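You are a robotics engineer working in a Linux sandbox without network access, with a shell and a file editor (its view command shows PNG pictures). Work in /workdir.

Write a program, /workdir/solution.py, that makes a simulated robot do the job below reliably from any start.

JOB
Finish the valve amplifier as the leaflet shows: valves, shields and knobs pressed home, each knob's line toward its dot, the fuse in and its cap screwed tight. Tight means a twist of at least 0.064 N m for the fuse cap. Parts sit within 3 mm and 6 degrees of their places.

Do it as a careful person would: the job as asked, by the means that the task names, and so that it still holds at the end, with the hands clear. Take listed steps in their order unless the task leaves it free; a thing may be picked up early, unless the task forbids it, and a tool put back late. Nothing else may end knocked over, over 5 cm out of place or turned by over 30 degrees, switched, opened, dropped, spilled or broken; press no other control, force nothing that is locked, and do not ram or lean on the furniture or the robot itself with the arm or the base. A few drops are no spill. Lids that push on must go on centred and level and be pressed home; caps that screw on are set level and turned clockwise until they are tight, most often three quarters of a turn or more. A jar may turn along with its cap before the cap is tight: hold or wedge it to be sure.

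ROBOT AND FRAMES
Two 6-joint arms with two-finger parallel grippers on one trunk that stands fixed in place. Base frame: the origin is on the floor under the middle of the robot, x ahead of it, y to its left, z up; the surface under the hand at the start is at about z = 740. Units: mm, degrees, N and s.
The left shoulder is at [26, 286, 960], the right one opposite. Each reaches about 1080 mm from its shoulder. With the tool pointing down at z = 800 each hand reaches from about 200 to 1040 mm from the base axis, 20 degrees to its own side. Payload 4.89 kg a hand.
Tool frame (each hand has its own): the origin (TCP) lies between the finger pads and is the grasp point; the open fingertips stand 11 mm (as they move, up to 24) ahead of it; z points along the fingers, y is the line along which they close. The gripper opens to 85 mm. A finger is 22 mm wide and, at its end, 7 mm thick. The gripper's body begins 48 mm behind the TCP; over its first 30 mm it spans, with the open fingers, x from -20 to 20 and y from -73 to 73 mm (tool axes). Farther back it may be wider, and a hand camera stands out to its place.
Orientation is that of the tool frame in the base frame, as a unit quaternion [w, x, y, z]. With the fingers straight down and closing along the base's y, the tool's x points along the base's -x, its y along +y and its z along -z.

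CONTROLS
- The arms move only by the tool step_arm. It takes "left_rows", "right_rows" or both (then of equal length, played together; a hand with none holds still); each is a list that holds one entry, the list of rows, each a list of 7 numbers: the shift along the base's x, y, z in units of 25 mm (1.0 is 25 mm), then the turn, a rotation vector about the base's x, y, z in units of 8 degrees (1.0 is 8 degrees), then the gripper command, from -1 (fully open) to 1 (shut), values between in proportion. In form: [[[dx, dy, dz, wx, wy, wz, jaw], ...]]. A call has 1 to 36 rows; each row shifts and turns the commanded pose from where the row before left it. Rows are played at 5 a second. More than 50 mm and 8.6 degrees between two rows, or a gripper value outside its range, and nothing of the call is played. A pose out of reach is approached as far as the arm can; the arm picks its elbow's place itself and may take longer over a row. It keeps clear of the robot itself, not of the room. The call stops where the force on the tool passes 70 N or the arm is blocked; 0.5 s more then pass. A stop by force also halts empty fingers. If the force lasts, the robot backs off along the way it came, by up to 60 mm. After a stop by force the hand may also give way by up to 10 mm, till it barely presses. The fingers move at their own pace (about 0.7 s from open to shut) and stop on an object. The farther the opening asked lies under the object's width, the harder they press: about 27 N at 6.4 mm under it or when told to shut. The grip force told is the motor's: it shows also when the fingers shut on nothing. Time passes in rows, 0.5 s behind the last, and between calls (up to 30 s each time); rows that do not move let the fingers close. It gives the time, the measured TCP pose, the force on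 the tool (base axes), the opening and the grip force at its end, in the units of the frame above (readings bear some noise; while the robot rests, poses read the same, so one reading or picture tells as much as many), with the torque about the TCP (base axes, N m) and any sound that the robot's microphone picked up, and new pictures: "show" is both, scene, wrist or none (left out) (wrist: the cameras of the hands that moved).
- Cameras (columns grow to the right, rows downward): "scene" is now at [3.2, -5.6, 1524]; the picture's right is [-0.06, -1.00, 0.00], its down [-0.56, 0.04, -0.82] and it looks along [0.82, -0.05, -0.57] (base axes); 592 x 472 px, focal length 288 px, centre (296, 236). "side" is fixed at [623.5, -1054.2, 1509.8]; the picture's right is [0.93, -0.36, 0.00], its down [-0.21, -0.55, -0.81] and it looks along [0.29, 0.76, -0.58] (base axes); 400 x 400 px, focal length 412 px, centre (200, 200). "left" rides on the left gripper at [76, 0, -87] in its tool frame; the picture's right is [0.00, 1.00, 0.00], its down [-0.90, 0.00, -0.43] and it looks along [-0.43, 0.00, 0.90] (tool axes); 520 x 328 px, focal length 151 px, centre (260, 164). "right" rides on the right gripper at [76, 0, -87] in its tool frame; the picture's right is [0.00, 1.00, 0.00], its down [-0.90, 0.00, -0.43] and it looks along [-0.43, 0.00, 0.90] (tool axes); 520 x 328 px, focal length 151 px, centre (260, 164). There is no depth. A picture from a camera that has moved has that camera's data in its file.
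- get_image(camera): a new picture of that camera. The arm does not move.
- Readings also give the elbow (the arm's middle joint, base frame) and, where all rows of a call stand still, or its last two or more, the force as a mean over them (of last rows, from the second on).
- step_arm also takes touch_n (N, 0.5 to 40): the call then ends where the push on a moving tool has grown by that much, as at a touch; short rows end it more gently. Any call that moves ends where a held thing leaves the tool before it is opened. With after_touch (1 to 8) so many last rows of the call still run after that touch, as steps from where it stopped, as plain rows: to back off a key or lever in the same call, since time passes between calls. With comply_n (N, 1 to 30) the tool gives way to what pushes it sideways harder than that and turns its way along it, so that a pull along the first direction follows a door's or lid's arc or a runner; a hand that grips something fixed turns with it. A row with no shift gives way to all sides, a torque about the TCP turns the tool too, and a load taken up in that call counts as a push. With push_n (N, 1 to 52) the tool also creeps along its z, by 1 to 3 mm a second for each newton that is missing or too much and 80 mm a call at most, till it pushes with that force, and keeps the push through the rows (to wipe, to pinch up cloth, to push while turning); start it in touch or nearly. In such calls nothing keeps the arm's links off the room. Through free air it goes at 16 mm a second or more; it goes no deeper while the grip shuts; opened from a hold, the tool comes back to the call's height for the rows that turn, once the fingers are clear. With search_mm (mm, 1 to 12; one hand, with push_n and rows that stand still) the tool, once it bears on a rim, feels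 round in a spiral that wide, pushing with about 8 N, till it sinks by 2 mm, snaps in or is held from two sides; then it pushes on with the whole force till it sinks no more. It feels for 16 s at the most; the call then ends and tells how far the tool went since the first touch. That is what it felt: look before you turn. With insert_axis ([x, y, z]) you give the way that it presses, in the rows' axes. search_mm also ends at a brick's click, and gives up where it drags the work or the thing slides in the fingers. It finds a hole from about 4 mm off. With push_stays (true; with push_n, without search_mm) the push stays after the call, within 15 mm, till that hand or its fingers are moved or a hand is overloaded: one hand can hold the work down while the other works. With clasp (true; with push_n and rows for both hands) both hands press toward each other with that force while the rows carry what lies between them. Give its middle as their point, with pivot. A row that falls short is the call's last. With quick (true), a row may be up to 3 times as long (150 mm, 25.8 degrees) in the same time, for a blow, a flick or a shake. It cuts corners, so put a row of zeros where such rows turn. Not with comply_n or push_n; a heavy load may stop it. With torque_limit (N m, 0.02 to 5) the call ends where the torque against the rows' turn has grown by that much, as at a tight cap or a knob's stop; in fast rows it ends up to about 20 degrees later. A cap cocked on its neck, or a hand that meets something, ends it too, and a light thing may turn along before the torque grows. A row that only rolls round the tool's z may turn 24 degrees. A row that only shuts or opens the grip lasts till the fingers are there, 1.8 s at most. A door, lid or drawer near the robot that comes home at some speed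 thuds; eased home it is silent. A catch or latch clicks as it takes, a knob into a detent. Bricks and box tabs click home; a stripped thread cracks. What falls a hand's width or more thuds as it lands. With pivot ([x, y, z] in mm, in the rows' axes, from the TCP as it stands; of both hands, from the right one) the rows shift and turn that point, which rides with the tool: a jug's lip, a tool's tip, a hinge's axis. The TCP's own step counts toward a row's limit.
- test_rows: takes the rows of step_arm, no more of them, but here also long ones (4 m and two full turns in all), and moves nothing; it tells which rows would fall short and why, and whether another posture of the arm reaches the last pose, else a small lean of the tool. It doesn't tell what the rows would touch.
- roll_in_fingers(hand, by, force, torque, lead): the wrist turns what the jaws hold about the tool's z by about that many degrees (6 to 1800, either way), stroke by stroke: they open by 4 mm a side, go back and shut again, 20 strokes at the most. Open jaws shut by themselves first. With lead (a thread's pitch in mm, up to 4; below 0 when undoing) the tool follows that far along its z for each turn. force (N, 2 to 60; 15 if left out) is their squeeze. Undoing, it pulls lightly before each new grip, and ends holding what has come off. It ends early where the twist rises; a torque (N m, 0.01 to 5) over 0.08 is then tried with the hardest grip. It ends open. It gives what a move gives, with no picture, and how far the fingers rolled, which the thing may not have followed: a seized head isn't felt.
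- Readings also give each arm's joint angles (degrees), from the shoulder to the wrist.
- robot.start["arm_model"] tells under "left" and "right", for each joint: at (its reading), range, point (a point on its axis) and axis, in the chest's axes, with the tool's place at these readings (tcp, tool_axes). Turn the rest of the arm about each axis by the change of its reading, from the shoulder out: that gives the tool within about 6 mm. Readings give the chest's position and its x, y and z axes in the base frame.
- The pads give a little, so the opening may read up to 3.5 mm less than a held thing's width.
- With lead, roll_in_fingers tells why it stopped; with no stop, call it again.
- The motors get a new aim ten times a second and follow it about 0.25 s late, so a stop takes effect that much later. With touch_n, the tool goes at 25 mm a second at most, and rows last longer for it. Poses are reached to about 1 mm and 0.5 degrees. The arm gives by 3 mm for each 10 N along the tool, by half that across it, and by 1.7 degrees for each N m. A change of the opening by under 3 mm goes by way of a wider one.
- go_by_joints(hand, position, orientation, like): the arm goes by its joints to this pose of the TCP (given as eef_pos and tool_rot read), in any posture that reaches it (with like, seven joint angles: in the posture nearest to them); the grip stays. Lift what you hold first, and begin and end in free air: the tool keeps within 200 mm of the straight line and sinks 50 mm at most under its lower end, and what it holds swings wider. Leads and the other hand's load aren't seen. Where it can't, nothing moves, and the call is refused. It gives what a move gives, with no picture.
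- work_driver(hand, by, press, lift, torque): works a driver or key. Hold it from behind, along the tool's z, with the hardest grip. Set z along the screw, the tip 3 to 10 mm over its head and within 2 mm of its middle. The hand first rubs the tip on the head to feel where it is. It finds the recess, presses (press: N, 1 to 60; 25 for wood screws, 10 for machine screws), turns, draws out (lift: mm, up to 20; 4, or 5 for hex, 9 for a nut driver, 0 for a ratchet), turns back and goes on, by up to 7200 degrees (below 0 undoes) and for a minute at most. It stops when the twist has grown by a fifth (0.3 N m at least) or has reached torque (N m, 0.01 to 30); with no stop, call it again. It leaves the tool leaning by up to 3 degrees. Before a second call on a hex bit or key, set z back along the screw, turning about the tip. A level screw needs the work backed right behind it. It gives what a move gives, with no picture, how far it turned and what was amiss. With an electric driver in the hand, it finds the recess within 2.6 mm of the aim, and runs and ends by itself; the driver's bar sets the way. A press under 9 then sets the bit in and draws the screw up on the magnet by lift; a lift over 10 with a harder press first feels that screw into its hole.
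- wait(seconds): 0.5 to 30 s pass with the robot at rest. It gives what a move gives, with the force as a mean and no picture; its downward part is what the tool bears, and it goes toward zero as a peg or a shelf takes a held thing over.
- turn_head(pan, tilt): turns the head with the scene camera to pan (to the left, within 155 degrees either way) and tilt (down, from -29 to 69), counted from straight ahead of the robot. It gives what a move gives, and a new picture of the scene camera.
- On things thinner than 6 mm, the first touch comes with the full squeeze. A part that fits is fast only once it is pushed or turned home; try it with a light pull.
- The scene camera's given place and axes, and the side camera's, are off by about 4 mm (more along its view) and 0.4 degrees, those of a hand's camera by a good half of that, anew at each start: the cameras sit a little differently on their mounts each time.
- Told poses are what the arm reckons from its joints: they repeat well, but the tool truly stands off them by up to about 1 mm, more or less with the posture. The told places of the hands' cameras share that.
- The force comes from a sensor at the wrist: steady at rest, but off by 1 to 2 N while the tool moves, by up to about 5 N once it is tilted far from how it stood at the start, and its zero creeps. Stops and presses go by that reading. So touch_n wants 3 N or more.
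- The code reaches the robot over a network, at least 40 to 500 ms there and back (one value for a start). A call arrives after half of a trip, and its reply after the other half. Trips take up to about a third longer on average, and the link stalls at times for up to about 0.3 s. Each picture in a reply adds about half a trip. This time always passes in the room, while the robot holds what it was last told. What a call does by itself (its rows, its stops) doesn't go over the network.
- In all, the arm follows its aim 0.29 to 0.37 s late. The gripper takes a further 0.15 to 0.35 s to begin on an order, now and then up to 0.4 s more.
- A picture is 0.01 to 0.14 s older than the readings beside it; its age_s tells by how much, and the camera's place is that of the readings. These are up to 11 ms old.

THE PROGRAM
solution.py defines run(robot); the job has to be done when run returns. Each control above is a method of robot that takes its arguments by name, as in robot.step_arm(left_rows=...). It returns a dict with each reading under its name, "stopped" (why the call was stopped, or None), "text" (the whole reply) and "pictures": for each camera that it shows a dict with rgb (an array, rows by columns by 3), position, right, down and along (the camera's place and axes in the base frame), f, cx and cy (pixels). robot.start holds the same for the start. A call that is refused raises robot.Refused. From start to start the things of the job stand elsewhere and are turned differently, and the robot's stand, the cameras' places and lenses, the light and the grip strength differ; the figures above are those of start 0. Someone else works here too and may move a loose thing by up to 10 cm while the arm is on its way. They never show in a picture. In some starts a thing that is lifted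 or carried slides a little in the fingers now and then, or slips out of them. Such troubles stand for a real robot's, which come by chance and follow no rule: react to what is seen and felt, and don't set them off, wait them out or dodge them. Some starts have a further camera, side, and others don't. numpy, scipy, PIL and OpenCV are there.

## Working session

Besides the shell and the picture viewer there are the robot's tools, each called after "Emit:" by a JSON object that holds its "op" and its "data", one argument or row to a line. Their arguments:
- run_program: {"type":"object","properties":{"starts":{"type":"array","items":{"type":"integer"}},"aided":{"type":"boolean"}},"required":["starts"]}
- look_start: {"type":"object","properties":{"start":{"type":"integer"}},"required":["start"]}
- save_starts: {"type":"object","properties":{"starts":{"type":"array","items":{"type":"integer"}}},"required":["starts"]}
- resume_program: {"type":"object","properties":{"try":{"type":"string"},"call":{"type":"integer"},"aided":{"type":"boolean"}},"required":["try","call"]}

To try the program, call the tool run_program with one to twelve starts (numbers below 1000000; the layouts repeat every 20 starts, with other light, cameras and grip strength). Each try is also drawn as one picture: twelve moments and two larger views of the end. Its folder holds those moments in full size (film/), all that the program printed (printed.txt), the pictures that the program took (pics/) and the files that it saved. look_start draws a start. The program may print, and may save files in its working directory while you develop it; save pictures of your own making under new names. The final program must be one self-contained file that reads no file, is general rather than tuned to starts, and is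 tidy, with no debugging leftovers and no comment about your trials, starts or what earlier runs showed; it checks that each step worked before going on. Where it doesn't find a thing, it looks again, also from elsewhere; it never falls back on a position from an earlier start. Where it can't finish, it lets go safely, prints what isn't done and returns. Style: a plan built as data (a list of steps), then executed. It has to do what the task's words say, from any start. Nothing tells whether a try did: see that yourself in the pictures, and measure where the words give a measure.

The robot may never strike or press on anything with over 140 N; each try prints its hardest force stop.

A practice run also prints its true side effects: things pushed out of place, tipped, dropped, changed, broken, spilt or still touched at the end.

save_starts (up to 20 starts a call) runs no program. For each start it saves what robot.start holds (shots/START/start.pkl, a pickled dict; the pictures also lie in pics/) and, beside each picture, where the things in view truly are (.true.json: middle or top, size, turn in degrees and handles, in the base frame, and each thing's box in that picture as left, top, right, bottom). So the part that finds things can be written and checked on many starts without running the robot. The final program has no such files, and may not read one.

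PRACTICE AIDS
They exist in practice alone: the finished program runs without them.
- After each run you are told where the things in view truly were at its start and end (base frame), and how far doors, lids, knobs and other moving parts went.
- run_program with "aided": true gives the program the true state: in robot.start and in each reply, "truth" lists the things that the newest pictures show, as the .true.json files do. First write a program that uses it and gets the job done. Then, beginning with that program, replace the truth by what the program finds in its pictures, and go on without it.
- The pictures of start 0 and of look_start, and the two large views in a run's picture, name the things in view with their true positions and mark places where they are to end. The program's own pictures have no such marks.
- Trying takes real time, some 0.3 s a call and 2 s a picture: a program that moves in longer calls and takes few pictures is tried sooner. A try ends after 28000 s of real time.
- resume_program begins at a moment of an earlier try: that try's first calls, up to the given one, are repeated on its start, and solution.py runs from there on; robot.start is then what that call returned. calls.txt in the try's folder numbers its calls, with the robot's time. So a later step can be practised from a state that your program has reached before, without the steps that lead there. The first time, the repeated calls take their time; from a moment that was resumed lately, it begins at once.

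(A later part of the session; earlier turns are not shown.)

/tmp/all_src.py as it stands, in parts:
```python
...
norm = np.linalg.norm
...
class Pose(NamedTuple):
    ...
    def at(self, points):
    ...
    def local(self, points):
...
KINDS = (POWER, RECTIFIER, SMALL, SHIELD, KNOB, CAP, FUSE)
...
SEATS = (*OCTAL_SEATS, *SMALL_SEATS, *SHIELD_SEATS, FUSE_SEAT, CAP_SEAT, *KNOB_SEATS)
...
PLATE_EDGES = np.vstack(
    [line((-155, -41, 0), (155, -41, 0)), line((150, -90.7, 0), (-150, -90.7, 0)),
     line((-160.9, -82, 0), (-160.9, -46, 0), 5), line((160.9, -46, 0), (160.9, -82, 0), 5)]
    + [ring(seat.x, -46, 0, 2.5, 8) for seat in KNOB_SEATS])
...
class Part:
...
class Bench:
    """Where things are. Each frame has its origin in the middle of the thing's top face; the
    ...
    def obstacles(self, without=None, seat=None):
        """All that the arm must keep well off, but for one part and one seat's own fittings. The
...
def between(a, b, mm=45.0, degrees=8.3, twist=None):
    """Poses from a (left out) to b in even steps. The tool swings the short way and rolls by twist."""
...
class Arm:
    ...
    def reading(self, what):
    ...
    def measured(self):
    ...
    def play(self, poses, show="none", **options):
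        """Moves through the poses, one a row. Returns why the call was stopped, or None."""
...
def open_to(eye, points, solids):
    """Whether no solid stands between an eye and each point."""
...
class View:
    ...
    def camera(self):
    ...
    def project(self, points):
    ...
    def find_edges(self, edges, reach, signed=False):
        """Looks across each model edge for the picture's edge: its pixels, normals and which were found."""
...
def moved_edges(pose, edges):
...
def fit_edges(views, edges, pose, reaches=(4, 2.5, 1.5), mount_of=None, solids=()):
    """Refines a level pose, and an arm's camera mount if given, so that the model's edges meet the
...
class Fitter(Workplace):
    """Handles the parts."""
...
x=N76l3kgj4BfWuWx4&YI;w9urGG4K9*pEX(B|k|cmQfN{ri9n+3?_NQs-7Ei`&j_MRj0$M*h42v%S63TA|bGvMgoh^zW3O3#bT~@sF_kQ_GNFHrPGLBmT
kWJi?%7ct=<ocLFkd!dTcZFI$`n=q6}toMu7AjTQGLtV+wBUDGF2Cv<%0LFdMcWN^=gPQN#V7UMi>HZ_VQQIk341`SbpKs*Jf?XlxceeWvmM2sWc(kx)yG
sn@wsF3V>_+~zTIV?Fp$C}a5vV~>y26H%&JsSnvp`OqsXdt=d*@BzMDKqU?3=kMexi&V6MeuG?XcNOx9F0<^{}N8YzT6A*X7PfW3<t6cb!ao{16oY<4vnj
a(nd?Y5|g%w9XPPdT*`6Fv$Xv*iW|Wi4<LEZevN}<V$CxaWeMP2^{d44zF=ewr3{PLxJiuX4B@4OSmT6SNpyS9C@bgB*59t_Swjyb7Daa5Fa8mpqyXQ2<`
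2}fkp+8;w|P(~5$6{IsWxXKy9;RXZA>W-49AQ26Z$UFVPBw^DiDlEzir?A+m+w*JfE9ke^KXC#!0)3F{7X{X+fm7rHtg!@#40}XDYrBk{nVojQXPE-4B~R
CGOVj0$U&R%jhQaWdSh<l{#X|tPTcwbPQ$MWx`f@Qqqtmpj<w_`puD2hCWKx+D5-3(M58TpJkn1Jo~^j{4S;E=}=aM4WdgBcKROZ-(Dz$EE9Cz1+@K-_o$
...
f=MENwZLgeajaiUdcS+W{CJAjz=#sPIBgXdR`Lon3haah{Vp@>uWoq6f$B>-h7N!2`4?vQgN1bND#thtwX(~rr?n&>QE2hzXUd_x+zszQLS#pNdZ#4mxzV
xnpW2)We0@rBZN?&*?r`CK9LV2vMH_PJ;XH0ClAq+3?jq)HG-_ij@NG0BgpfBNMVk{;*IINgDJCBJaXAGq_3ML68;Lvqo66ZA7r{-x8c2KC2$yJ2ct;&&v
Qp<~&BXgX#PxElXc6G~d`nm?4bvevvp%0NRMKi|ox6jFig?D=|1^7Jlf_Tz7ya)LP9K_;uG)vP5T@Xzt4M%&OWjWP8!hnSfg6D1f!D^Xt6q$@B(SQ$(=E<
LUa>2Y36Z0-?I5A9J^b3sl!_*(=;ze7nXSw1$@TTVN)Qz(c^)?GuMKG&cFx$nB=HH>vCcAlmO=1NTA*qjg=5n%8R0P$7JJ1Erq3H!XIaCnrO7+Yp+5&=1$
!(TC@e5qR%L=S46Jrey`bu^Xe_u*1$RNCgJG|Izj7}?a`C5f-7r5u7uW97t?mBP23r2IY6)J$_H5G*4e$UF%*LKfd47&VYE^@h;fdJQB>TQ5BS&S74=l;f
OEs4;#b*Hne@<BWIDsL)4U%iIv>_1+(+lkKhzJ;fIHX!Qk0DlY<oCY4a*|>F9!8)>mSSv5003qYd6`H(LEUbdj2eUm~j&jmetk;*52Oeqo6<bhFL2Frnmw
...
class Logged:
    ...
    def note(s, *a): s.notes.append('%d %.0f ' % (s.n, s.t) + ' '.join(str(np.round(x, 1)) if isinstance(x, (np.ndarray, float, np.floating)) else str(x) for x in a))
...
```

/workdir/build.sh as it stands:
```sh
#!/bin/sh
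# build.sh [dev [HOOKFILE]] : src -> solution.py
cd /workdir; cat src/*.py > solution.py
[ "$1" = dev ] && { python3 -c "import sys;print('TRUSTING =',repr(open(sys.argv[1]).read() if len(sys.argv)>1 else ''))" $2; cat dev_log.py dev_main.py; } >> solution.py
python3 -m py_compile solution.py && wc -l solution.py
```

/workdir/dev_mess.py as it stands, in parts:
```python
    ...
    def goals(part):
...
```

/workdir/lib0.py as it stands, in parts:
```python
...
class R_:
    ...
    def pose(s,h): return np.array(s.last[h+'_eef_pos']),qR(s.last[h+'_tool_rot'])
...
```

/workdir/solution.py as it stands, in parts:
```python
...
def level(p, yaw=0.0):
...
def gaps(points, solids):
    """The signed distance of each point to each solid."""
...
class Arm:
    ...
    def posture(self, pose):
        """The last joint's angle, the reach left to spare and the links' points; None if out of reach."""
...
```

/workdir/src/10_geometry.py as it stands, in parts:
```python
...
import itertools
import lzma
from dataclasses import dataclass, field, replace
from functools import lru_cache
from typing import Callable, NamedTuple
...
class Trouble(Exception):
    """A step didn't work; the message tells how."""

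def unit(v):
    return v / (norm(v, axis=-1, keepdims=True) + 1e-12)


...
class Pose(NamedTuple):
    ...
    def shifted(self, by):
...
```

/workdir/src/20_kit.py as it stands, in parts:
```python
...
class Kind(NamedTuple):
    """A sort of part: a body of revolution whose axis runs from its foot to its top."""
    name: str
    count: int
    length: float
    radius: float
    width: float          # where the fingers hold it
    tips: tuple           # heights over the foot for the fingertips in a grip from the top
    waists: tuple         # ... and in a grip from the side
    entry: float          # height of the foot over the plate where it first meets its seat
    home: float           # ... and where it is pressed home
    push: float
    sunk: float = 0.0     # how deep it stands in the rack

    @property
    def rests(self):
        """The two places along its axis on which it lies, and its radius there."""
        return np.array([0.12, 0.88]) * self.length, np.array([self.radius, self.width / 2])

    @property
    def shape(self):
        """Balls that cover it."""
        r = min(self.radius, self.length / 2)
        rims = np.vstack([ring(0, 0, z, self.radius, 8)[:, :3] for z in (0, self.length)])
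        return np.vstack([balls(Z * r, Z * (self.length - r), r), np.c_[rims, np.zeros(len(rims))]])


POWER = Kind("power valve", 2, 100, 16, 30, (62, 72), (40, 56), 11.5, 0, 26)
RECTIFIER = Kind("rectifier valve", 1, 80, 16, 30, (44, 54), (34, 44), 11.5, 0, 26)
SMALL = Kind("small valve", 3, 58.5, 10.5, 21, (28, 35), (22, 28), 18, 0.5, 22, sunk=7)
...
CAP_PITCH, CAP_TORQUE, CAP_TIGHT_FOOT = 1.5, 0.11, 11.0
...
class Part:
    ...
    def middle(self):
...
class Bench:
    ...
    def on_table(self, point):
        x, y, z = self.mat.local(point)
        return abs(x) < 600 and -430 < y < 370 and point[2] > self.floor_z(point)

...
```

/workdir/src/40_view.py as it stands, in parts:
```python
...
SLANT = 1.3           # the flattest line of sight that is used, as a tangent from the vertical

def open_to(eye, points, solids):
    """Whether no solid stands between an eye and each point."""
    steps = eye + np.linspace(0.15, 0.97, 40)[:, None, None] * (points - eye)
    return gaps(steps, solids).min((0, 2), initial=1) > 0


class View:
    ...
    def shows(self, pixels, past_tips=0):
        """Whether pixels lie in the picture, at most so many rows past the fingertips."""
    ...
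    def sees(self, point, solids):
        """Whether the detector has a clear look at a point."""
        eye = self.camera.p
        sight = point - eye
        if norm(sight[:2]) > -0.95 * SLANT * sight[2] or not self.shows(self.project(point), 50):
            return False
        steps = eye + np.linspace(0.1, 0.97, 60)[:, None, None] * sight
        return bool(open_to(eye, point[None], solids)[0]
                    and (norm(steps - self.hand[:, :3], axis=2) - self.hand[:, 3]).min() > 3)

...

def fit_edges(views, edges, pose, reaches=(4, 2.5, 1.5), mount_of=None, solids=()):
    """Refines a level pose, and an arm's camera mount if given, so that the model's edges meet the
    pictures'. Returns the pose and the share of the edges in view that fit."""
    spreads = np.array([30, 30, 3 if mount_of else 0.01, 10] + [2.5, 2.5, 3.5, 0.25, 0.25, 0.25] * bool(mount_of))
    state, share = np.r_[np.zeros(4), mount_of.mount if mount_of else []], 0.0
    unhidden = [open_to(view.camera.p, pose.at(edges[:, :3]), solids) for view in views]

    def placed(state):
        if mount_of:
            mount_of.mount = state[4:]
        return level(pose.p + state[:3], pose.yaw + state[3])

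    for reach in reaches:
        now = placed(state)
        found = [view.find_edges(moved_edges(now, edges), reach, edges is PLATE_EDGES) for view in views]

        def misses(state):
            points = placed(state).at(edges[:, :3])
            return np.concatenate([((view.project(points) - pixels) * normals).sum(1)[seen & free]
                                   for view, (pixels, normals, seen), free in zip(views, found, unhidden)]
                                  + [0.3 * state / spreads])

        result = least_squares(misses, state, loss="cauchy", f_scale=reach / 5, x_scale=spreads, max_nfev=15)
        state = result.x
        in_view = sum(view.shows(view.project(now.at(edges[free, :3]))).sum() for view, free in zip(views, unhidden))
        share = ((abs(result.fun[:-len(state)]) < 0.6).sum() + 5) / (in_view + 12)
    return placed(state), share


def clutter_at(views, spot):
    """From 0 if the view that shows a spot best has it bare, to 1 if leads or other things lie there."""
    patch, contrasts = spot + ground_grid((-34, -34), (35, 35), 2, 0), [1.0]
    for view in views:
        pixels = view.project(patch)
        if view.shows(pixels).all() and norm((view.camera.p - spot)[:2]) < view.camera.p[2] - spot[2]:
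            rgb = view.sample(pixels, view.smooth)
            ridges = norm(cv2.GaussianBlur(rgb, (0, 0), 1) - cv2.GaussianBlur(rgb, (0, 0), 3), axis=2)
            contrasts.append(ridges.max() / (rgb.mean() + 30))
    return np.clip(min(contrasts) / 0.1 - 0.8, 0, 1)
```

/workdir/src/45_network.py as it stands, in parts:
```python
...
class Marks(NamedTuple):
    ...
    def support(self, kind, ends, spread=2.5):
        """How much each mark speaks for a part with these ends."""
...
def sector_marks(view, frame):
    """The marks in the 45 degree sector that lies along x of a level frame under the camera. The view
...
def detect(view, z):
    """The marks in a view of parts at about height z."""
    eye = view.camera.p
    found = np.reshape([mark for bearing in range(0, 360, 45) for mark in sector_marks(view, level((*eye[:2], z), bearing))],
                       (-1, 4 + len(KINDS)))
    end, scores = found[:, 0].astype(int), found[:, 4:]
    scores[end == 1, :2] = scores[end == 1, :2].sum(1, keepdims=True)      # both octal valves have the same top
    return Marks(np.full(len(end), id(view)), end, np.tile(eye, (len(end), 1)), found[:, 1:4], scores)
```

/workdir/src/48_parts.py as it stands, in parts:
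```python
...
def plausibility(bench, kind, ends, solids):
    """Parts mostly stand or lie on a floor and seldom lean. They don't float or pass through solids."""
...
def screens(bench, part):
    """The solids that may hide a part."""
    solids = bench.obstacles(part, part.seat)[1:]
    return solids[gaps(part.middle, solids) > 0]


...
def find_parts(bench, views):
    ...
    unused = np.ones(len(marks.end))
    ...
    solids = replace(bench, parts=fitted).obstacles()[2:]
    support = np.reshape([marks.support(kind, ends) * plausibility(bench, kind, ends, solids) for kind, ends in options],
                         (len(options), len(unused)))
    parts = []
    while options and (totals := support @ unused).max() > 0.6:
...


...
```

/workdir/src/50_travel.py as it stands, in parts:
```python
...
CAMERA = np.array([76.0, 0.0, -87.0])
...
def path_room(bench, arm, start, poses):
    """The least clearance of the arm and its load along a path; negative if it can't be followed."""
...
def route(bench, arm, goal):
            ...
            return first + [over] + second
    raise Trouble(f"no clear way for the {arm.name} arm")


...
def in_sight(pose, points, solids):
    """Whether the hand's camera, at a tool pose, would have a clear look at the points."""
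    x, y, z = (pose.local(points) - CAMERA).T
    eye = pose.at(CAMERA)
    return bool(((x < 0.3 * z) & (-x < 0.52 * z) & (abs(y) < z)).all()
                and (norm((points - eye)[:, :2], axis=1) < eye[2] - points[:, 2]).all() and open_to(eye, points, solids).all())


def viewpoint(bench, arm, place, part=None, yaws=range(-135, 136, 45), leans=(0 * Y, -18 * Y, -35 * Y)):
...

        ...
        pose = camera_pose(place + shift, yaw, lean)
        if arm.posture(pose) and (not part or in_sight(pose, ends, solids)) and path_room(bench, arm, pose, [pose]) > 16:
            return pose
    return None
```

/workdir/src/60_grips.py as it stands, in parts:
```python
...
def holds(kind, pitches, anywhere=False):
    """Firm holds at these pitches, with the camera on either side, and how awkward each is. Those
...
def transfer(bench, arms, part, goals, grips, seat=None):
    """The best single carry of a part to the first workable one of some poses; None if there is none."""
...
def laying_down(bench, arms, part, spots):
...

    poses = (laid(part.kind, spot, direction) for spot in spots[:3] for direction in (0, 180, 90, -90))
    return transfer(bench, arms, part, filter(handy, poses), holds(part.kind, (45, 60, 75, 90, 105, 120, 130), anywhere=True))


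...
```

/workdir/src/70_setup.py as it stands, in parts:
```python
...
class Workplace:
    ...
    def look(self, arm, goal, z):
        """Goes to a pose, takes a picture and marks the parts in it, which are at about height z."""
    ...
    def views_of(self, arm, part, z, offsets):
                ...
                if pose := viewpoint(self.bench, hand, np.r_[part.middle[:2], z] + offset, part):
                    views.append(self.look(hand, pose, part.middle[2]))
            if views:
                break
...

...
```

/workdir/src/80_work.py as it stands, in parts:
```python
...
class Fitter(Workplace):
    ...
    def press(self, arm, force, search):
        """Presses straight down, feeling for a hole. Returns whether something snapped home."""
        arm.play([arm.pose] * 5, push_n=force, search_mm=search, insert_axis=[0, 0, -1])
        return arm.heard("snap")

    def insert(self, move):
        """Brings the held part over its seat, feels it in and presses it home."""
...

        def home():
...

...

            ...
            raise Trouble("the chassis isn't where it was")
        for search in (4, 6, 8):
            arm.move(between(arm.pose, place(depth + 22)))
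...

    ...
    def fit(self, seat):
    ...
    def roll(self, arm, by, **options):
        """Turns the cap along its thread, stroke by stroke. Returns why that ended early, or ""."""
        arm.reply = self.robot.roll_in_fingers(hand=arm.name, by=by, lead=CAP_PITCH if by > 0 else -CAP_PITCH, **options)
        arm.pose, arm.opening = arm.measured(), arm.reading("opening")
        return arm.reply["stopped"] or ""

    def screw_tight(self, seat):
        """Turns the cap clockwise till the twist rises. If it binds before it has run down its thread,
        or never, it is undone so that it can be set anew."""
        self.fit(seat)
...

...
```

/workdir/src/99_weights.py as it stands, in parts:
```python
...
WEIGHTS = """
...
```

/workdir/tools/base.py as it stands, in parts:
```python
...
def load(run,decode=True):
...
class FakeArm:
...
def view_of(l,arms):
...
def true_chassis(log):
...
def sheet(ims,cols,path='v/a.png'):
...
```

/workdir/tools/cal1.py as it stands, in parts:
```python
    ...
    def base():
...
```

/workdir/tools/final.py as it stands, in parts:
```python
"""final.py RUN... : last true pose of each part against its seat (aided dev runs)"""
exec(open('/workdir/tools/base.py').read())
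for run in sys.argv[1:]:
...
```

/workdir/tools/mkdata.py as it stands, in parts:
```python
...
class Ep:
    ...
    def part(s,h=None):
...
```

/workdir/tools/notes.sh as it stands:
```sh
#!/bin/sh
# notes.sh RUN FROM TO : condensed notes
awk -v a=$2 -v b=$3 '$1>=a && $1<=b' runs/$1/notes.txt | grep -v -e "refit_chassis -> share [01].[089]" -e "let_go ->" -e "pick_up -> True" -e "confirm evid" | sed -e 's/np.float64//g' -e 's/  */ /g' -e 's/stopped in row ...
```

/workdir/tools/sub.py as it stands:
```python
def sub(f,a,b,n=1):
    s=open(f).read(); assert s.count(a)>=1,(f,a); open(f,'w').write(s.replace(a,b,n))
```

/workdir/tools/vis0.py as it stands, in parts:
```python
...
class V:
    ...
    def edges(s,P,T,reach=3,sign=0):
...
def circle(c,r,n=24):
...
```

```bash
cd /workdir && python3 - <<'E'
import sys; sys.path.insert(0,'tools')
from sub import sub
sub('src/10_geometry.py','''import lzma
''','''import lzma
from contextlib import suppress
''')
sub('src/10_geometry.py','''def unit(v):''','''class NoWay(Trouble):
    """An arm has no clear path to a pose, and hasn't moved."""


def unit(v):''')
sub('src/50_travel.py','raise Trouble(f"no clear way','raise NoWay(f"no clear way')
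sub('src/70_setup.py','''                    views.append(self.look(hand, pose, part.middle[2]))
''','''                    with suppress(NoWay):
                        views.append(self.look(hand, pose, part.middle[2]))
''')
sub('src/20_kit.py','''    sunk: float = 0.0     # how deep it stands in the rack
''','''    sunk: float = 0.0     # how deep it stands in the rack
    searches: tuple = (4, 6, 8)   # how widely each try feels round for the seat; a wide one tilts a tall part
''')
sub('src/20_kit.py','(40, 56), 11.5, 0, 26)','(40, 56), 11.5, 0, 26, searches=(0, 3, 7))')
sub('src/20_kit.py','(34, 44), 11.5, 0, 26)','(34, 44), 11.5, 0, 26, searches=(0, 3, 7))')
sub('src/80_work.py','''        """Presses straight down, feeling for a hole. Returns whether something snapped home."""
        arm.play([arm.pose] * 5, push_n=force, search_mm=search, insert_axis=[0, 0, -1])
''','''        """Presses straight down, feeling round for a hole if asked. Returns whether something snapped home."""
        if search:
            arm.play([arm.pose] * 5, push_n=force, search_mm=search, insert_axis=[0, 0, -1])
        else:
            arm.play(between(arm.pose, arm.pose.shifted(-Z * 32), 1.2), touch_n=force)
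''')
sub('src/80_work.py','for search in (4, 6, 8):','for search in kind.searches:')
E
./build.sh dev; grep -n "press_top" runs/017_start10[0-4]/notes.txt | cut -c1-150 | head -8; tools/notes.sh 017_start110 195 240 200; cat runs/017_start110/printed.txt; grep -n "pick_up\|inspect ->" runs/017_start110/notes.txt | head -3
```

```text
2554 solution.py
runs/017_start100/notes.txt:97:176 511 press_top fuse err [ -0.    0.3 -43.7] tilt 0/1
runs/017_start100/notes.txt:99:182 523 press_top ->
runs/017_start100/notes.txt:109:196 562 press_top fuse cap err [  0.9   0.2 -38.7] tilt 0/1
runs/017_start100/notes.txt:111:202 575 press_top ->
runs/017_start102/notes.txt:33:76 224 press_top rectifier valve err [ -0.4  -0.8 -35. ] tilt 0/1
runs/017_start102/notes.txt:36:82 236 press_top ->
runs/017_start102/notes.txt:102:188 517 press_top fuse err [ -0.6   0.3 -45.5] tilt 0/1
runs/017_start102/notes.txt:104:194 529 press_top ->
195 561 close_on err [-0.2 0.1 -0.8] tilt 0/0 open 18
199 569 close_on -> True 6.0
204 588 step_arm ['the left tool went since the first touch: [-1.4, 2.3, -0.4]', 'stopped in row 5 (left hand): it sank and bears again, or is held from two sides; the commanded pose is now the measur
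204 588 press -> False foot [83.2 -8.4 -0.8]
206 591 press_top fuse err [ 0.7 0.1 -47. ] tilt 0/3
210 606 step_arm ["TOUCH row 17
213 611 press_top ->
215 616 inspect -> fuse cap True trust 0.7 err [-0.4 -0.4 -1.1] tilt 0/0
215 616 pick_up right fuse cap [ 522.6 -375.4 759.9] tilt 0.0 pitch 0.0 cost 3.9 fuse cap
216 619 close_on err [-0.1 -0.3 -1.1] tilt 0/0 open 35
220 628 close_on -> True 22.4
225 644 step_arm ['the right tool went since the first touch: [0.0, 0.1, -0.2]', 'stopped in row 5 (right hand): it sank and bears again, or is held from two sides; the commanded pose is now the measu
225 644 press -> False foot [84.6 -7.7 14.7]
227 647 press_top fuse cap err [ -0.5 0.8 -40. ] tilt 0/0
230 655 step_arm ["TOUCH row 16
233 661 press_top ->
236 666 close_on err [-0.2 -0.2 -1. ] tilt 0/0 open 35
240 674 close_on -> True 22.8
Couldn't fit the shield V1: the valve shield slipped out of the fingers.
The amplifier is finished.
t 965 calls 314 pics 140 real 1573
5:30 99 inspect -> power valve True trust 0.9 err [-0.6 -0.3 -1.6] tilt 0/0
6:30 99 pick_up left power valve [547.4 308.7 797.4] tilt 0.0 pitch 0.0 cost 3.3 left power valve
9:36 113 pick_up -> True 30.0
```

```bash
cd /workdir && cat > tools/hook.py <<'E'
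"""hook.py RUN CALL FIRST_GOAL LAST_GOAL : code that restores the program's state from the first picture at or after CALL"""
exec(open('/workdir/tools/base.py').read())
log,ex=load(sys.argv[1],False); st=next(l['state'] for l in log if l['call']>=int(sys.argv[2]))
def lit(x):
    if isinstance(x,np.ndarray): return 'np.array(%r)'%x.tolist()
    if isinstance(x,dict): return '{'+','.join('%r:%s'%(k,lit(v)) for k,v in x.items())+'}'
    if isinstance(x,(list,tuple)): return '['+','.join(map(lit,x))+']'
    return repr(float(x)) if isinstance(x,np.floating) else repr(x)
print('''global build_plan, _bp
_bp = build_plan
def build_plan(f):
    st = %s
    f.bench = Bench(**{k: Pose(*v) for k, v in st['bench'].items()}); S = {s.name: s for s in SEATS}
    f.bench.parts = [Part(KINDS[k], Pose(*p), S.get(s), trust=t) for k, p, s, h, t in st['parts']]
    for a in f.arms: a.mount = st['mounts'][a.name]; a.opening = a.reading('opening')
    plan = _bp(f); goals = [s.goal for s in plan]
    return plan[goals.index(%r):goals.index(%r) + 1] + plan[-1:]
'''%(lit(st),sys.argv[3],sys.argv[4]))
E
python3 tools/hook.py runs/017_start110 233 "screw the fuse cap tight" "screw the fuse cap tight" > /tmp/hook.py; cat >> /tmp/hook.py <<'E'
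global _roll, _cnt
_roll, _cnt = Fitter.roll, [0]
def roll(self, arm, by, **o):
    r = _roll(self, arm, by, **o); self.robot.note('roll', by, r, arm.reply['fingers rolled'], arm.pose.p, arm.opening)
    if r and not _cnt[0]:
        _cnt[0] = 1; return 'pretend other'
    return r
Fitter.roll = roll
E
./build.sh dev /tmp/hook.py
```

```text
2554 solution.py
```

Emit:
{"op": "resume_program", "data": {
  "try": "runs/017_start110",
  "call": 233,
  "aided": true
}}

```text
start 110: the program ran to its end; ended at 986 s after 38 calls; force stops 0; side effects: none; picture: runs/018_start110/film.png
truly, at the start (base frame, mm): power valve middle [677.0, 297.0, 799.0], turned 26.0 degrees; power valve middle [548.0, 309.0, 799.0], turned -44.0 degrees; rectifier valve middle [495.0, 177.0, 789.0], turned -52.0 degrees; small valve middle [585.0, 225.0, 788.0], turned -90.0 degrees; small valve middle [650.0, 225.0, 788.0], turned -90.0 degrees; small valve middle [715.0, 225.0, 788.0], turned -90.0 degrees; valve shield middle [777.0, -108.0, 781.0], turned -135.0 degrees; valve shield middle [864.0, -458.0, 772.0], turned -133.0 degrees; valve shield middle [737.0, -514.0, 772.0], turned -48.0 degrees; fuse cap middle [523.0, -375.0, 761.0], turned -90.0 degrees; control knob middle [690.0, -289.0, 758.0], turned -69.0 degrees; control knob middle [795.0, -384.0, 758.0], turned -23.0 degrees; control knob middle [679.0, -446.0, 758.0], turned -41.0 degrees; control knob middle [603.0, -305.0, 758.0], turned 19.0 degrees; valve rack middle [635.0, 195.0, 757.0], turned -90.0 degrees; amplifier chassis middle [610.0, -70.0, 800.0], turned -90.0 degrees
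truly, at the end (base frame, mm): power valve middle [668.0, -70.0, 844.0], turned -34.0 degrees; power valve middle [669.0, -10.0, 845.0], turned -113.0 degrees; rectifier valve middle [668.0, -132.0, 834.0], turned -111.0 degrees; valve shield middle [602.0, -75.0, 829.0], turned -135.0 degrees; valve shield middle [602.0, -15.0, 829.0], turned -76.0 degrees; valve shield middle [602.0, 45.0, 829.0], turned -42.0 degrees; fuse cap middle [602.0, -155.0, 818.0], turned -69.0 degrees; control knob middle [690.0, -289.0, 758.0], turned -69.0 degrees; control knob middle [795.0, -384.0, 758.0], turned -23.0 degrees; control knob middle [679.0, -446.0, 758.0], turned -41.0 degrees; control knob middle [603.0, -305.0, 758.0], turned 19.0 degrees
Couldn't screw the fuse cap tight: the cap wasn't tight after 1051 degrees.
The amplifier is finished.
t 985 calls 38 pics 20 real 555
```

```bash
cd /workdir && tools/notes.sh 018_start110 0 100 330; tools/notes.sh 017_start110 240 246 330; ls runs/018_start110; tail -5 runs/018_start110/printed.txt
```

```text
3 666 close_on err [-0.4 -0.1 -1. ] tilt 0/0 open 35
7 675 close_on -> True 22.8
8 716 roll_in_fingers ['fingers rolled: 540.0', 'strokes: 5']
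8 716 roll 540 540.0 [ 602.4 -154.8 839. ] 35.2
9 765 roll_in_fingers ['fingers rolled: 511.0', 'strokes: 6', 'stopped: the twist at the wrist rose to the torque asked for']
9 765 roll 540 the twist at the wrist rose to the torque asked for 511.0 [ 602.1 -154.9 837.2] 35.2
10 834 roll_in_fingers ['fingers rolled: -870.0', 'strokes: 6']
10 834 roll -1231.0 -870.0 [ 602.9 -154.9 840.7] 35.2
10 834 screw_tight RAISED Trouble("the cap wasn't tight after 1051 degrees")
10 834 free_hands
26 875 survey -> 15 [] [816.6 -70.3 738.5]
29 889 refit_chassis -> share 0.7 [608.3 -67.9 792.5] -90.1
29 889 close_on err [-1.8 2.1 -1. ] tilt 0/0 open 35
33 898 close_on -> True 22.8
34 948 roll_in_fingers ['fingers rolled: 540.0', 'strokes: 5']
34 948 roll 540 540.0 [ 602.5 -154.6 845. ] 34.8
35 977 roll_in_fingers ['fingers rolled: 298.0', 'strokes: 4', 'stopped: the twist at the wrist rose to the torque asked for']
35 977 roll 540 the twist at the wrist rose to the torque asked for 298.0 [ 602.1 -154.9 844.2] 34.0
240 674 close_on -> True 22.8
241 716 roll_in_fingers ['fingers rolled: 540.0', 'strokes: 5']
242 765 roll_in_fingers ['fingers rolled: 511.0', 'strokes: 6', 'stopped: the twist at the wrist rose to the torque asked for']
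245 773 inspect -> control knob True trust 0.8 err [-0.8 0.5 -1.1] tilt 0/0 yaw -3.5
calls.txt
extra.pkl
film
film.png
log.pkl
notes.txt
pics
printed.txt
solution.py
Couldn't screw the fuse cap tight: the cap wasn't tight after 1051 degrees.
The amplifier is finished.
t 985 calls 38 pics 20 real 555
```

```bash
cd /workdir && grep "refit_chassis" runs/018_start110/notes.txt | cut -c1-120; cat > tools/refits.py <<'E'
import sys,re,pickle,numpy as np,collections
S=collections.defaultdict(list)
for run in sys.argv[1:]:
    log=pickle.load(open(run+'/log.pkl','rb')); tag={l['call']:(l['tag'],l['cam']) for l in log}
    ch=[(l['call'],t) for l in log for t in l['truth'] or [] if t['name']=='amplifier chassis']
    for l in open(run+'/notes.txt'):
        m=re.match(r'(\d+) \d+ refit_chassis -> share ([\d.]+) \[(.*)\] (\S+)',l)
        if m:
            n=int(m[1]); t=min(ch,key=lambda c:abs(c[0]-n))[1]; p=np.array(m[3].split(),float)
            S[tag.get(n,('?',))[0]].append((np.hypot(*(p[:2]-t['centre'][:2])),float(m[2]),float(m[4])-t['yaw'],run[5:],n))
for k,v in S.items():
    a=np.array([x[:3] for x in v]); print(k,len(v),'err',np.percentile(a[:,0],(50,90,99,100)).round(1),'share',np.percentile(a[:,1],(0,1,10,50)).round(2),'yaw',np.percentile(abs(a[:,2]),(50,99,100)).round(2),[(x[3],x[4],round(float(x[0]),1),x[1]) for x in v if x[0]>1.8][:12])
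E
python3 tools/refits.py runs/016_* runs/017_*
```

```text
3 666 refit_chassis -> share 0.9 [609.8 -70.1 792.5] -90.1
26 875 refit_chassis -> share 0.9 [609.5 -69.8 792.5] -90.0
29 889 refit_chassis -> share 0.7 [608.3 -67.9 792.5] -90.1
scan 49 err [1.1 1.3 1.6 1.6] share [0.6  0.65 0.8  0.9 ] yaw [0.  0.1 0.1] []
insert 342 err [0.9 1.5 2.  2.3] share [0.6  0.64 0.8  0.9 ] yaw [0.1 0.4 0.4] [('016_start86', 93, 2.1, 0.7), ('016_start86', 107, 2.0, 0.8), ('016_start93', 127, 2.3, 1.0), ('016_start93', 277, 1.9, 0.9), ('017_start104', 119, 1.9, 0.9), ('017_start104', 354, 1.8, 0.8), ('017_start119', 304, 1.8, 0.9), ('017_start119', 380, 2.0, 0.8)]
confirm 10 err [0.9 1.1 1.4 1.4] share [0.9 0.9 0.9 1. ] yaw [0.1  0.29 0.3 ] []
screw_tight 22 err [0.8 1.2 1.8 1.8] share [0.8  0.82 0.9  1.  ] yaw [0.1 0.3 0.3] [('017_start105', 209, 1.8, 1.0), ('017_start119', 270, 1.8, 1.0)]
point_at_dot 108 err [0.9 1.4 1.9 2. ] share [0.6 0.8 0.9 0.9] yaw [0.1  0.39 0.5 ] [('016_start93', 256, 1.8, 0.9), ('017_start119', 327, 2.0, 1.0), ('017_start119', 387, 1.9, 1.0)]
```

```bash
cd /workdir && cat > /tmp/rf.py <<'E'
exec(open('/workdir/tools/base.py').read())
SEATN={s.name:s for s in SEATS}
def bench_of(st):
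    b=Bench(**{k:Pose(*v) for k,v in st['bench'].items()}); b.parts=[Part(KINDS[k],Pose(*p),SEATN.get(s),trust=t) for k,p,s,h,t in st['parts']]; return b
ims=[]
for run,n in (('runs/018_start110',29),('runs/016_start86',93),('runs/016_start93',127),('runs/017_start119',380)):
    log,ex=load(run); l=next(l for l in log if l['call']==n); st=l['state']; b=bench_of(st)
    v=view_of(l,{k:FakeArm(k,m) for k,m in st['mounts'].items()}); sol=b.obstacles()[2:]
    pose,share=fit_edges([v],PLATE_EDGES,b.chassis,solids=sol); print(run,l['cam'],b.chassis.p.round(1),pose.p.round(1),round(pose.yaw,2),share,true_chassis(log).p)
    im=cv2.resize(l['pic']['rgb'],None,fx=2,fy=2,interpolation=cv2.INTER_CUBIC)[:480,200:900].copy()
    free=open_to(v.camera.p,pose.at(PLATE_EDGES[:,:3]),sol); px,nm,seen=v.find_edges(moved_edges(pose,PLATE_EDGES),1.5,True)
    for q,f,s in zip(v.project(pose.at(PLATE_EDGES[:,:3])),free,seen): cv2.circle(im,(int(q[0]*2+.5)-200,int(q[1]*2+.5)),1,(0,255,0) if f and s else (255,0,0),-1)
    ims.append(im)
sheet(ims,2)
E
python3 /tmp/rf.py
```

```text
runs/018_start110 right [609.5 -69.8 792.5] [608.3 -67.9 792.5] -90.1 0.7352941176470589 [610. -70. 794.]
runs/016_start86 right [741.1 120.6 793.8] [741.1 121.8 793.8] 89.99 0.696969696969697 [740. 120. 794.]
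runs/016_start93 right [710.8  29.3 793.5] [712.   28.9 793.5] -89.7 0.950354609929078 [710.  30. 794.]
runs/017_start119 right [710.9  79.4 792.9] [711.8  79.1 792.9] -90.21 0.8367346938775511 [710.  80. 794.]
```

View /workdir/v/a.png

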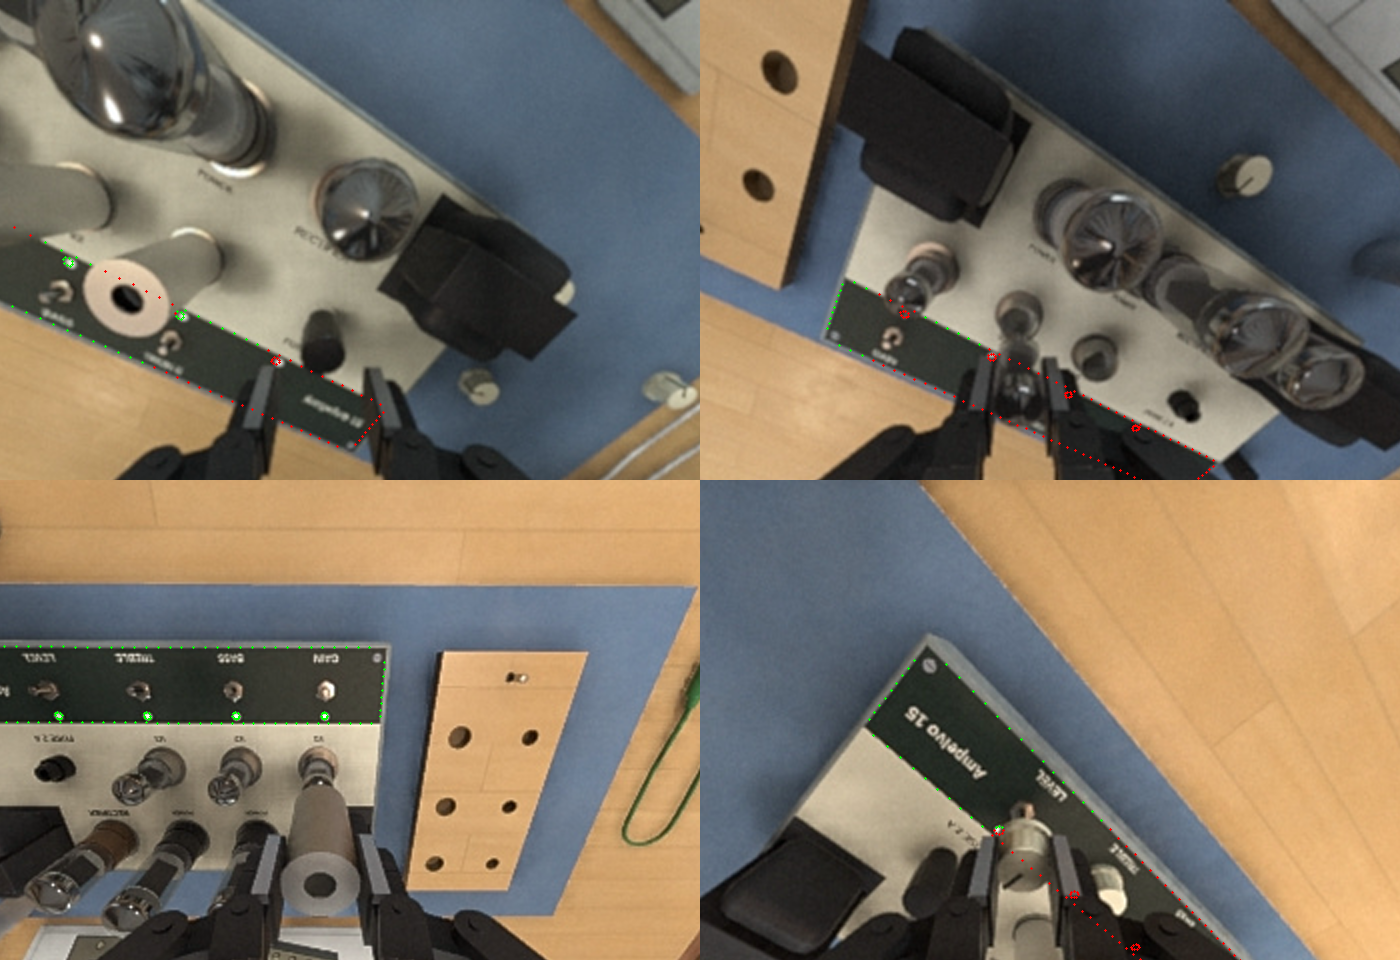

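```bash
cd /workdir && cat > /tmp/rf2.py <<'E'
exec(open('/workdir/tools/base.py').read())
import collections
SEATN={s.name:s for s in SEATS}
def bench_of(st):
    b=Bench(**{k:Pose(*v) for k,v in st['bench'].items()}); b.parts=[Part(KINDS[k],Pose(*p),SEATN.get(s),trust=t) for k,p,s,h,t in st['parts']]; return b
_open=open_to; S=collections.defaultdict(list)
for run in sorted(glob.glob('runs/017_*')+glob.glob('runs/018_*')+glob.glob('runs/016_start8[36]')+glob.glob('runs/016_start9[35]')):
    log,ex=load(run,False); T=true_chassis(log)
    if T is None or '102' in run: continue
    for l in log:
        if l['tag'] not in('insert','screw_tight'): continue
        l['pic']['rgb']=cv2.imdecode(l['pic']['jpg'],1)
        st=l['state']; b=bench_of(st); v=view_of(l,{k:FakeArm(k,m) for k,m in st['mounts'].items()}); sol=b.obstacles()[2:]
        at=T.local(v.arm.measured().p)*(1,1,0)
        S['prior'].append(norm((b.chassis.at(at)-T.at(at))[:2]))
        for name,sl in(('all',9),('1.3',1.3),('1.0',1.0),('0.8',.8)):
            open_to=lambda eye,pts,so: _open(eye,pts,so)&(norm((pts-eye)[:,:2],axis=1)<sl*(eye[2]-pts[:,2]))
            pose,share=fit_edges([v],PLATE_EDGES,b.chassis,solids=sol)
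            if share<=.65: pose=b.chassis
            S[name].append(norm((pose.at(at)-T.at(at))[:2])); S[name+' half'].append(norm(((pose.at(at)+b.chassis.at(at))/2-T.at(at))[:2])); S[name+' share'].append(share)
for k,v in S.items(): print(k,len(v),np.percentile(v,(0,5,50,90,99,100)).round(2))
E
python3 /tmp/rf2.py
```

```text
prior 249 [0.02 0.23 0.92 1.5  2.   2.3 ]
all 249 [0.09 0.25 0.93 1.58 1.93 2.8 ]
all half 249 [0.09 0.29 0.93 1.44 1.79 2.02]
all share 249 [0.42 0.78 0.91 0.95 0.95 0.95]
1.3 249 [0.09 0.25 0.93 1.59 1.96 2.16]
1.3 half 249 [0.09 0.28 0.94 1.4  1.85 2.02]
1.3 share 249 [0.42 0.81 0.92 0.94 0.95 0.95]
1.0 249 [0.1  0.23 0.94 1.56 1.94 2.16]
1.0 half 249 [0.09 0.3  0.94 1.4  1.8  2.02]
1.0 share 249 [0.42 0.8  0.92 0.94 0.94 0.94]
0.8 249 [0.11 0.28 0.95 1.57 1.88 2.11]
0.8 half 249 [0.1  0.3  0.94 1.43 1.8  1.91]
0.8 share 249 [0.42 0.77 0.91 0.94 0.94 0.94]
```

```bash
cd /workdir && python3 - <<'E'
import sys; sys.path.insert(0,'tools')
from sub import sub
sub('src/40_view.py','''def open_to(eye, points, solids):
    """Whether no solid stands between an eye and each point."""
    steps = eye + np.linspace(0.15, 0.97, 40)[:, None, None] * (points - eye)
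    return gaps(steps, solids).min((0, 2), initial=1) > 0
''','''def open_to(eye, points, solids=(), slant=SLANT):
    """Whether an eye looks down on each point steeply enough, with no solid in between."""
    sights = points - eye
    steps = eye + np.linspace(0.15, 0.97, 40)[:, None, None] * sights
    return (gaps(steps, solids).min((0, 2), initial=1) > 0) & (norm(sights[:, :2], axis=1) / slant < -sights[:, 2])
''')
sub('src/40_view.py','''        sight = point - eye
        if norm(sight[:2]) > -0.95 * SLANT * sight[2] or not self.shows(self.project(point), 50):
            return False
        steps = eye + np.linspace(0.1, 0.97, 60)[:, None, None] * sight
        return bool(open_to(eye, point[None], solids)[0]
''','''        steps = eye + np.linspace(0.1, 0.97, 60)[:, None, None] * (point - eye)
        return bool(self.shows(self.project(point), 50) and open_to(eye, point[None], solids, 0.95 * SLANT)[0]
''')
sub('src/40_view.py','''mount_of=None, solids=()):''','''mount_of=None, solids=None):''')
sub('src/40_view.py','''    pictures'. Returns the pose and the share of the edges in view that fit."""''','''    pictures'. With solids given, only edges that are open to the camera count. Returns the pose and
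    the share of the edges in view that fit."""''')
sub('src/40_view.py','''    unhidden = [open_to(view.camera.p, pose.at(edges[:, :3]), solids) for view in views]
''','''    unhidden = [np.ones(len(edges), bool) if solids is None else open_to(view.camera.p, pose.at(edges[:, :3]), solids)
                for view in views]
''')
sub('src/40_view.py','''        if view.shows(pixels).all() and norm((view.camera.p - spot)[:2]) < view.camera.p[2] - spot[2]:''','''        if view.shows(pixels).all() and open_to(view.camera.p, spot[None], slant=1)[0]:''')
sub('src/50_travel.py','''    eye = pose.at(CAMERA)
    return bool(((x < 0.3 * z) & (-x < 0.52 * z) & (abs(y) < z)).all()
                and (norm((points - eye)[:, :2], axis=1) < eye[2] - points[:, 2]).all() and open_to(eye, points, solids).all())
''','''    return ((x < 0.3 * z) & (-x < 0.52 * z) & (abs(y) < z)).all() and open_to(pose.at(CAMERA), points, solids, 1).all()
''')
sub('src/48_parts.py','bench.obstacles(part, part.seat)[1:]','bench.obstacles(part, part.seat)')
sub('src/48_parts.py','obstacles()[2:]','obstacles()')
sub('src/70_setup.py','obstacles()[2:]','obstacles()')
sub('src/80_work.py','''        """Turns the cap clockwise till the twist rises. If it binds before it has run down its thread,
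        or never, it is undone so that it can be set anew."""''','''        """Turns the cap clockwise till the twist rises. If it binds before it has run down its thread,
        or never, it is undone for another try."""''')
E
awk 'length>120{print FILENAME":"FNR": "length}' src/*.py; grep -h slipped runs/01[3-7]*/printed.txt | sort | uniq -c | sort -rn | head -20; cat > /tmp/unused.py <<'E'
import ast,re,collections
s=open('/workdir/solution.py').read(); t=ast.parse(s)
names=collections.Counter(re.findall(r'[A-Za-z_]\w*',s[:s.index('WEIGHTS = ')]))
for n in ast.walk(t):
    if isinstance(n,(ast.FunctionDef,ast.ClassDef)) and names[n.name]<2: print('unused',n.name)
    if isinstance(n,ast.Name) and isinstance(n.ctx,ast.Store) and names[n.id]<2: print('unused var',n.id)
    if isinstance(n,ast.Attribute) and isinstance(n.ctx,ast.Store) and names[n.attr]<2: print('unused attr',n.attr)
    if isinstance(n,ast.alias) and names[n.asname or n.name]<2: print('unused import',n.name)
    if isinstance(n,ast.FunctionDef):
        used={m.id for m in ast.walk(n) if isinstance(m,ast.Name) and isinstance(m.ctx,ast.Load)}
        for a in n.args.args:
            if a.arg not in used and a.arg!='self': print('unused arg',n.name,a.arg)
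        for m in ast.walk(n):
            if isinstance(m,ast.Name) and isinstance(m.ctx,ast.Store) and m.id not in used and m.id!='_': print('unused local',n.name,m.id)
E
./build.sh; python3 /tmp/unused.py; head -5 src/99_weights.py | cut -c1-140; ls -la solution.py
```

```text
src/45_network.py:102: 125
src/48_parts.py:118: 121
src/50_travel.py:90: 121
src/60_grips.py:167: 126
src/80_work.py:158: 121
      3 Couldn't fit the shield V1: the valve shield slipped out of the fingers.
      1 Couldn't fit the level knob: the control knob slipped out of the fingers.
      1 Couldn't fit the fuse: the fuse slipped out of the fingers.
      1 Couldn't fit the bass knob: the control knob slipped out of the fingers.
2482 solution.py
unused __matmul__
unused local on_table z
# The detector's weights: for each layer its scales, biases and whole-number kernel, compressed.
WEIGHTS = """
{Wp48S^xk9=GL@E0stWa8~^|S5YJf5;h?zh{r~_+hy%-%>Sa5>t`M0?WARsIS(%e&Y}-e^94O!=@A3=*$KH2V^TT_HH-enUCjnD*@)^%O(SN<Owhd%Fd}2
7@??Hm6e4SAAy1(nl?hzg(BSs<G1p(D|_)dB3pP*qRWJ4mLc=|U9V+8*!C{~`%7Vo<+vz)g?L)^|iaF|&%)sQ1WP)AoIW>BoVe2Q~{Xf&I2)lMaIFUtLHA
}hR7-`8N->BJ{&+)kineLlTdub!5R6*|%1HNAt_^Z?gn93@ssj-nfh^j%pyH@+i$PVT&4Jiy4MWOf}|g2N^35QQMYn|)|GIPPmF%aim~9ZuZ~Q3BZh1OFj
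-rw-r--r-- 1 agent agent 170734 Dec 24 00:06 solution.py
```

```bash
cd /workdir && python3 - <<'E'
import sys; sys.path.insert(0,'tools')
from sub import sub
sub('src/45_network.py','''    found = np.reshape([mark for bearing in range(0, 360, 45) for mark in sector_marks(view, level((*eye[:2], z), bearing))],
                       (-1, 4 + len(KINDS)))
''','''    frames = [level((*eye[:2], z), bearing) for bearing in range(0, 360, 45)]
    found = np.reshape([mark for frame in frames for mark in sector_marks(view, frame)], (-1, 4 + len(KINDS)))
''')
sub('src/48_parts.py','''    support = np.reshape([marks.support(kind, ends) * plausibility(bench, kind, ends, solids) for kind, ends in options],
                         (len(options), len(unused)))
''','''    support = np.reshape([marks.support(kind, ends) * plausibility(bench, kind, ends, solids)
                          for kind, ends in options], (len(options), len(unused)))
''')
sub('src/50_travel.py','''        if arm.posture(pose) and (not part or in_sight(pose, ends, solids)) and path_room(bench, arm, pose, [pose]) > 16:
''','''        if (arm.posture(pose) and (not part or in_sight(pose, ends, solids))
                and path_room(bench, arm, pose, [pose]) > 16):
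''')
sub('src/60_grips.py','''    return transfer(bench, arms, part, filter(handy, poses), holds(part.kind, (45, 60, 75, 90, 105, 120, 130), anywhere=True))
''','''    grips = holds(part.kind, (45, 60, 75, 90, 105, 120, 130), anywhere=True)
    return transfer(bench, arms, part, filter(handy, poses), grips)
''')
sub('src/80_work.py','''        arm.reply = self.robot.roll_in_fingers(hand=arm.name, by=by, lead=CAP_PITCH if by > 0 else -CAP_PITCH, **options)
''','''        lead = CAP_PITCH if by > 0 else -CAP_PITCH
        arm.reply = self.robot.roll_in_fingers(hand=arm.name, by=by, lead=lead, **options)
''')
sub('src/20_kit.py','x, y, z = self.mat.local(point)','x, y, _ = self.mat.local(point)')
s=open('dev_main.py').read()
E
python3 tools/at.py runs/016_start84 63 64 770 209 798 | head -5; ./build.sh; cp solution.py keep_clean1.py
```

```text
small valve [735.  325.2 787.9] 0 0 0.81
small valve [799.6 325.5 787.9] 0 0 0.62
fuse [688.5 295.2 768.7] 0 0 0.78
small valve [863.5 325.8 787.9] 0 0 0.52
power valve [770.9 207.1 793. ] 20 -99 0.55
2485 solution.py
```

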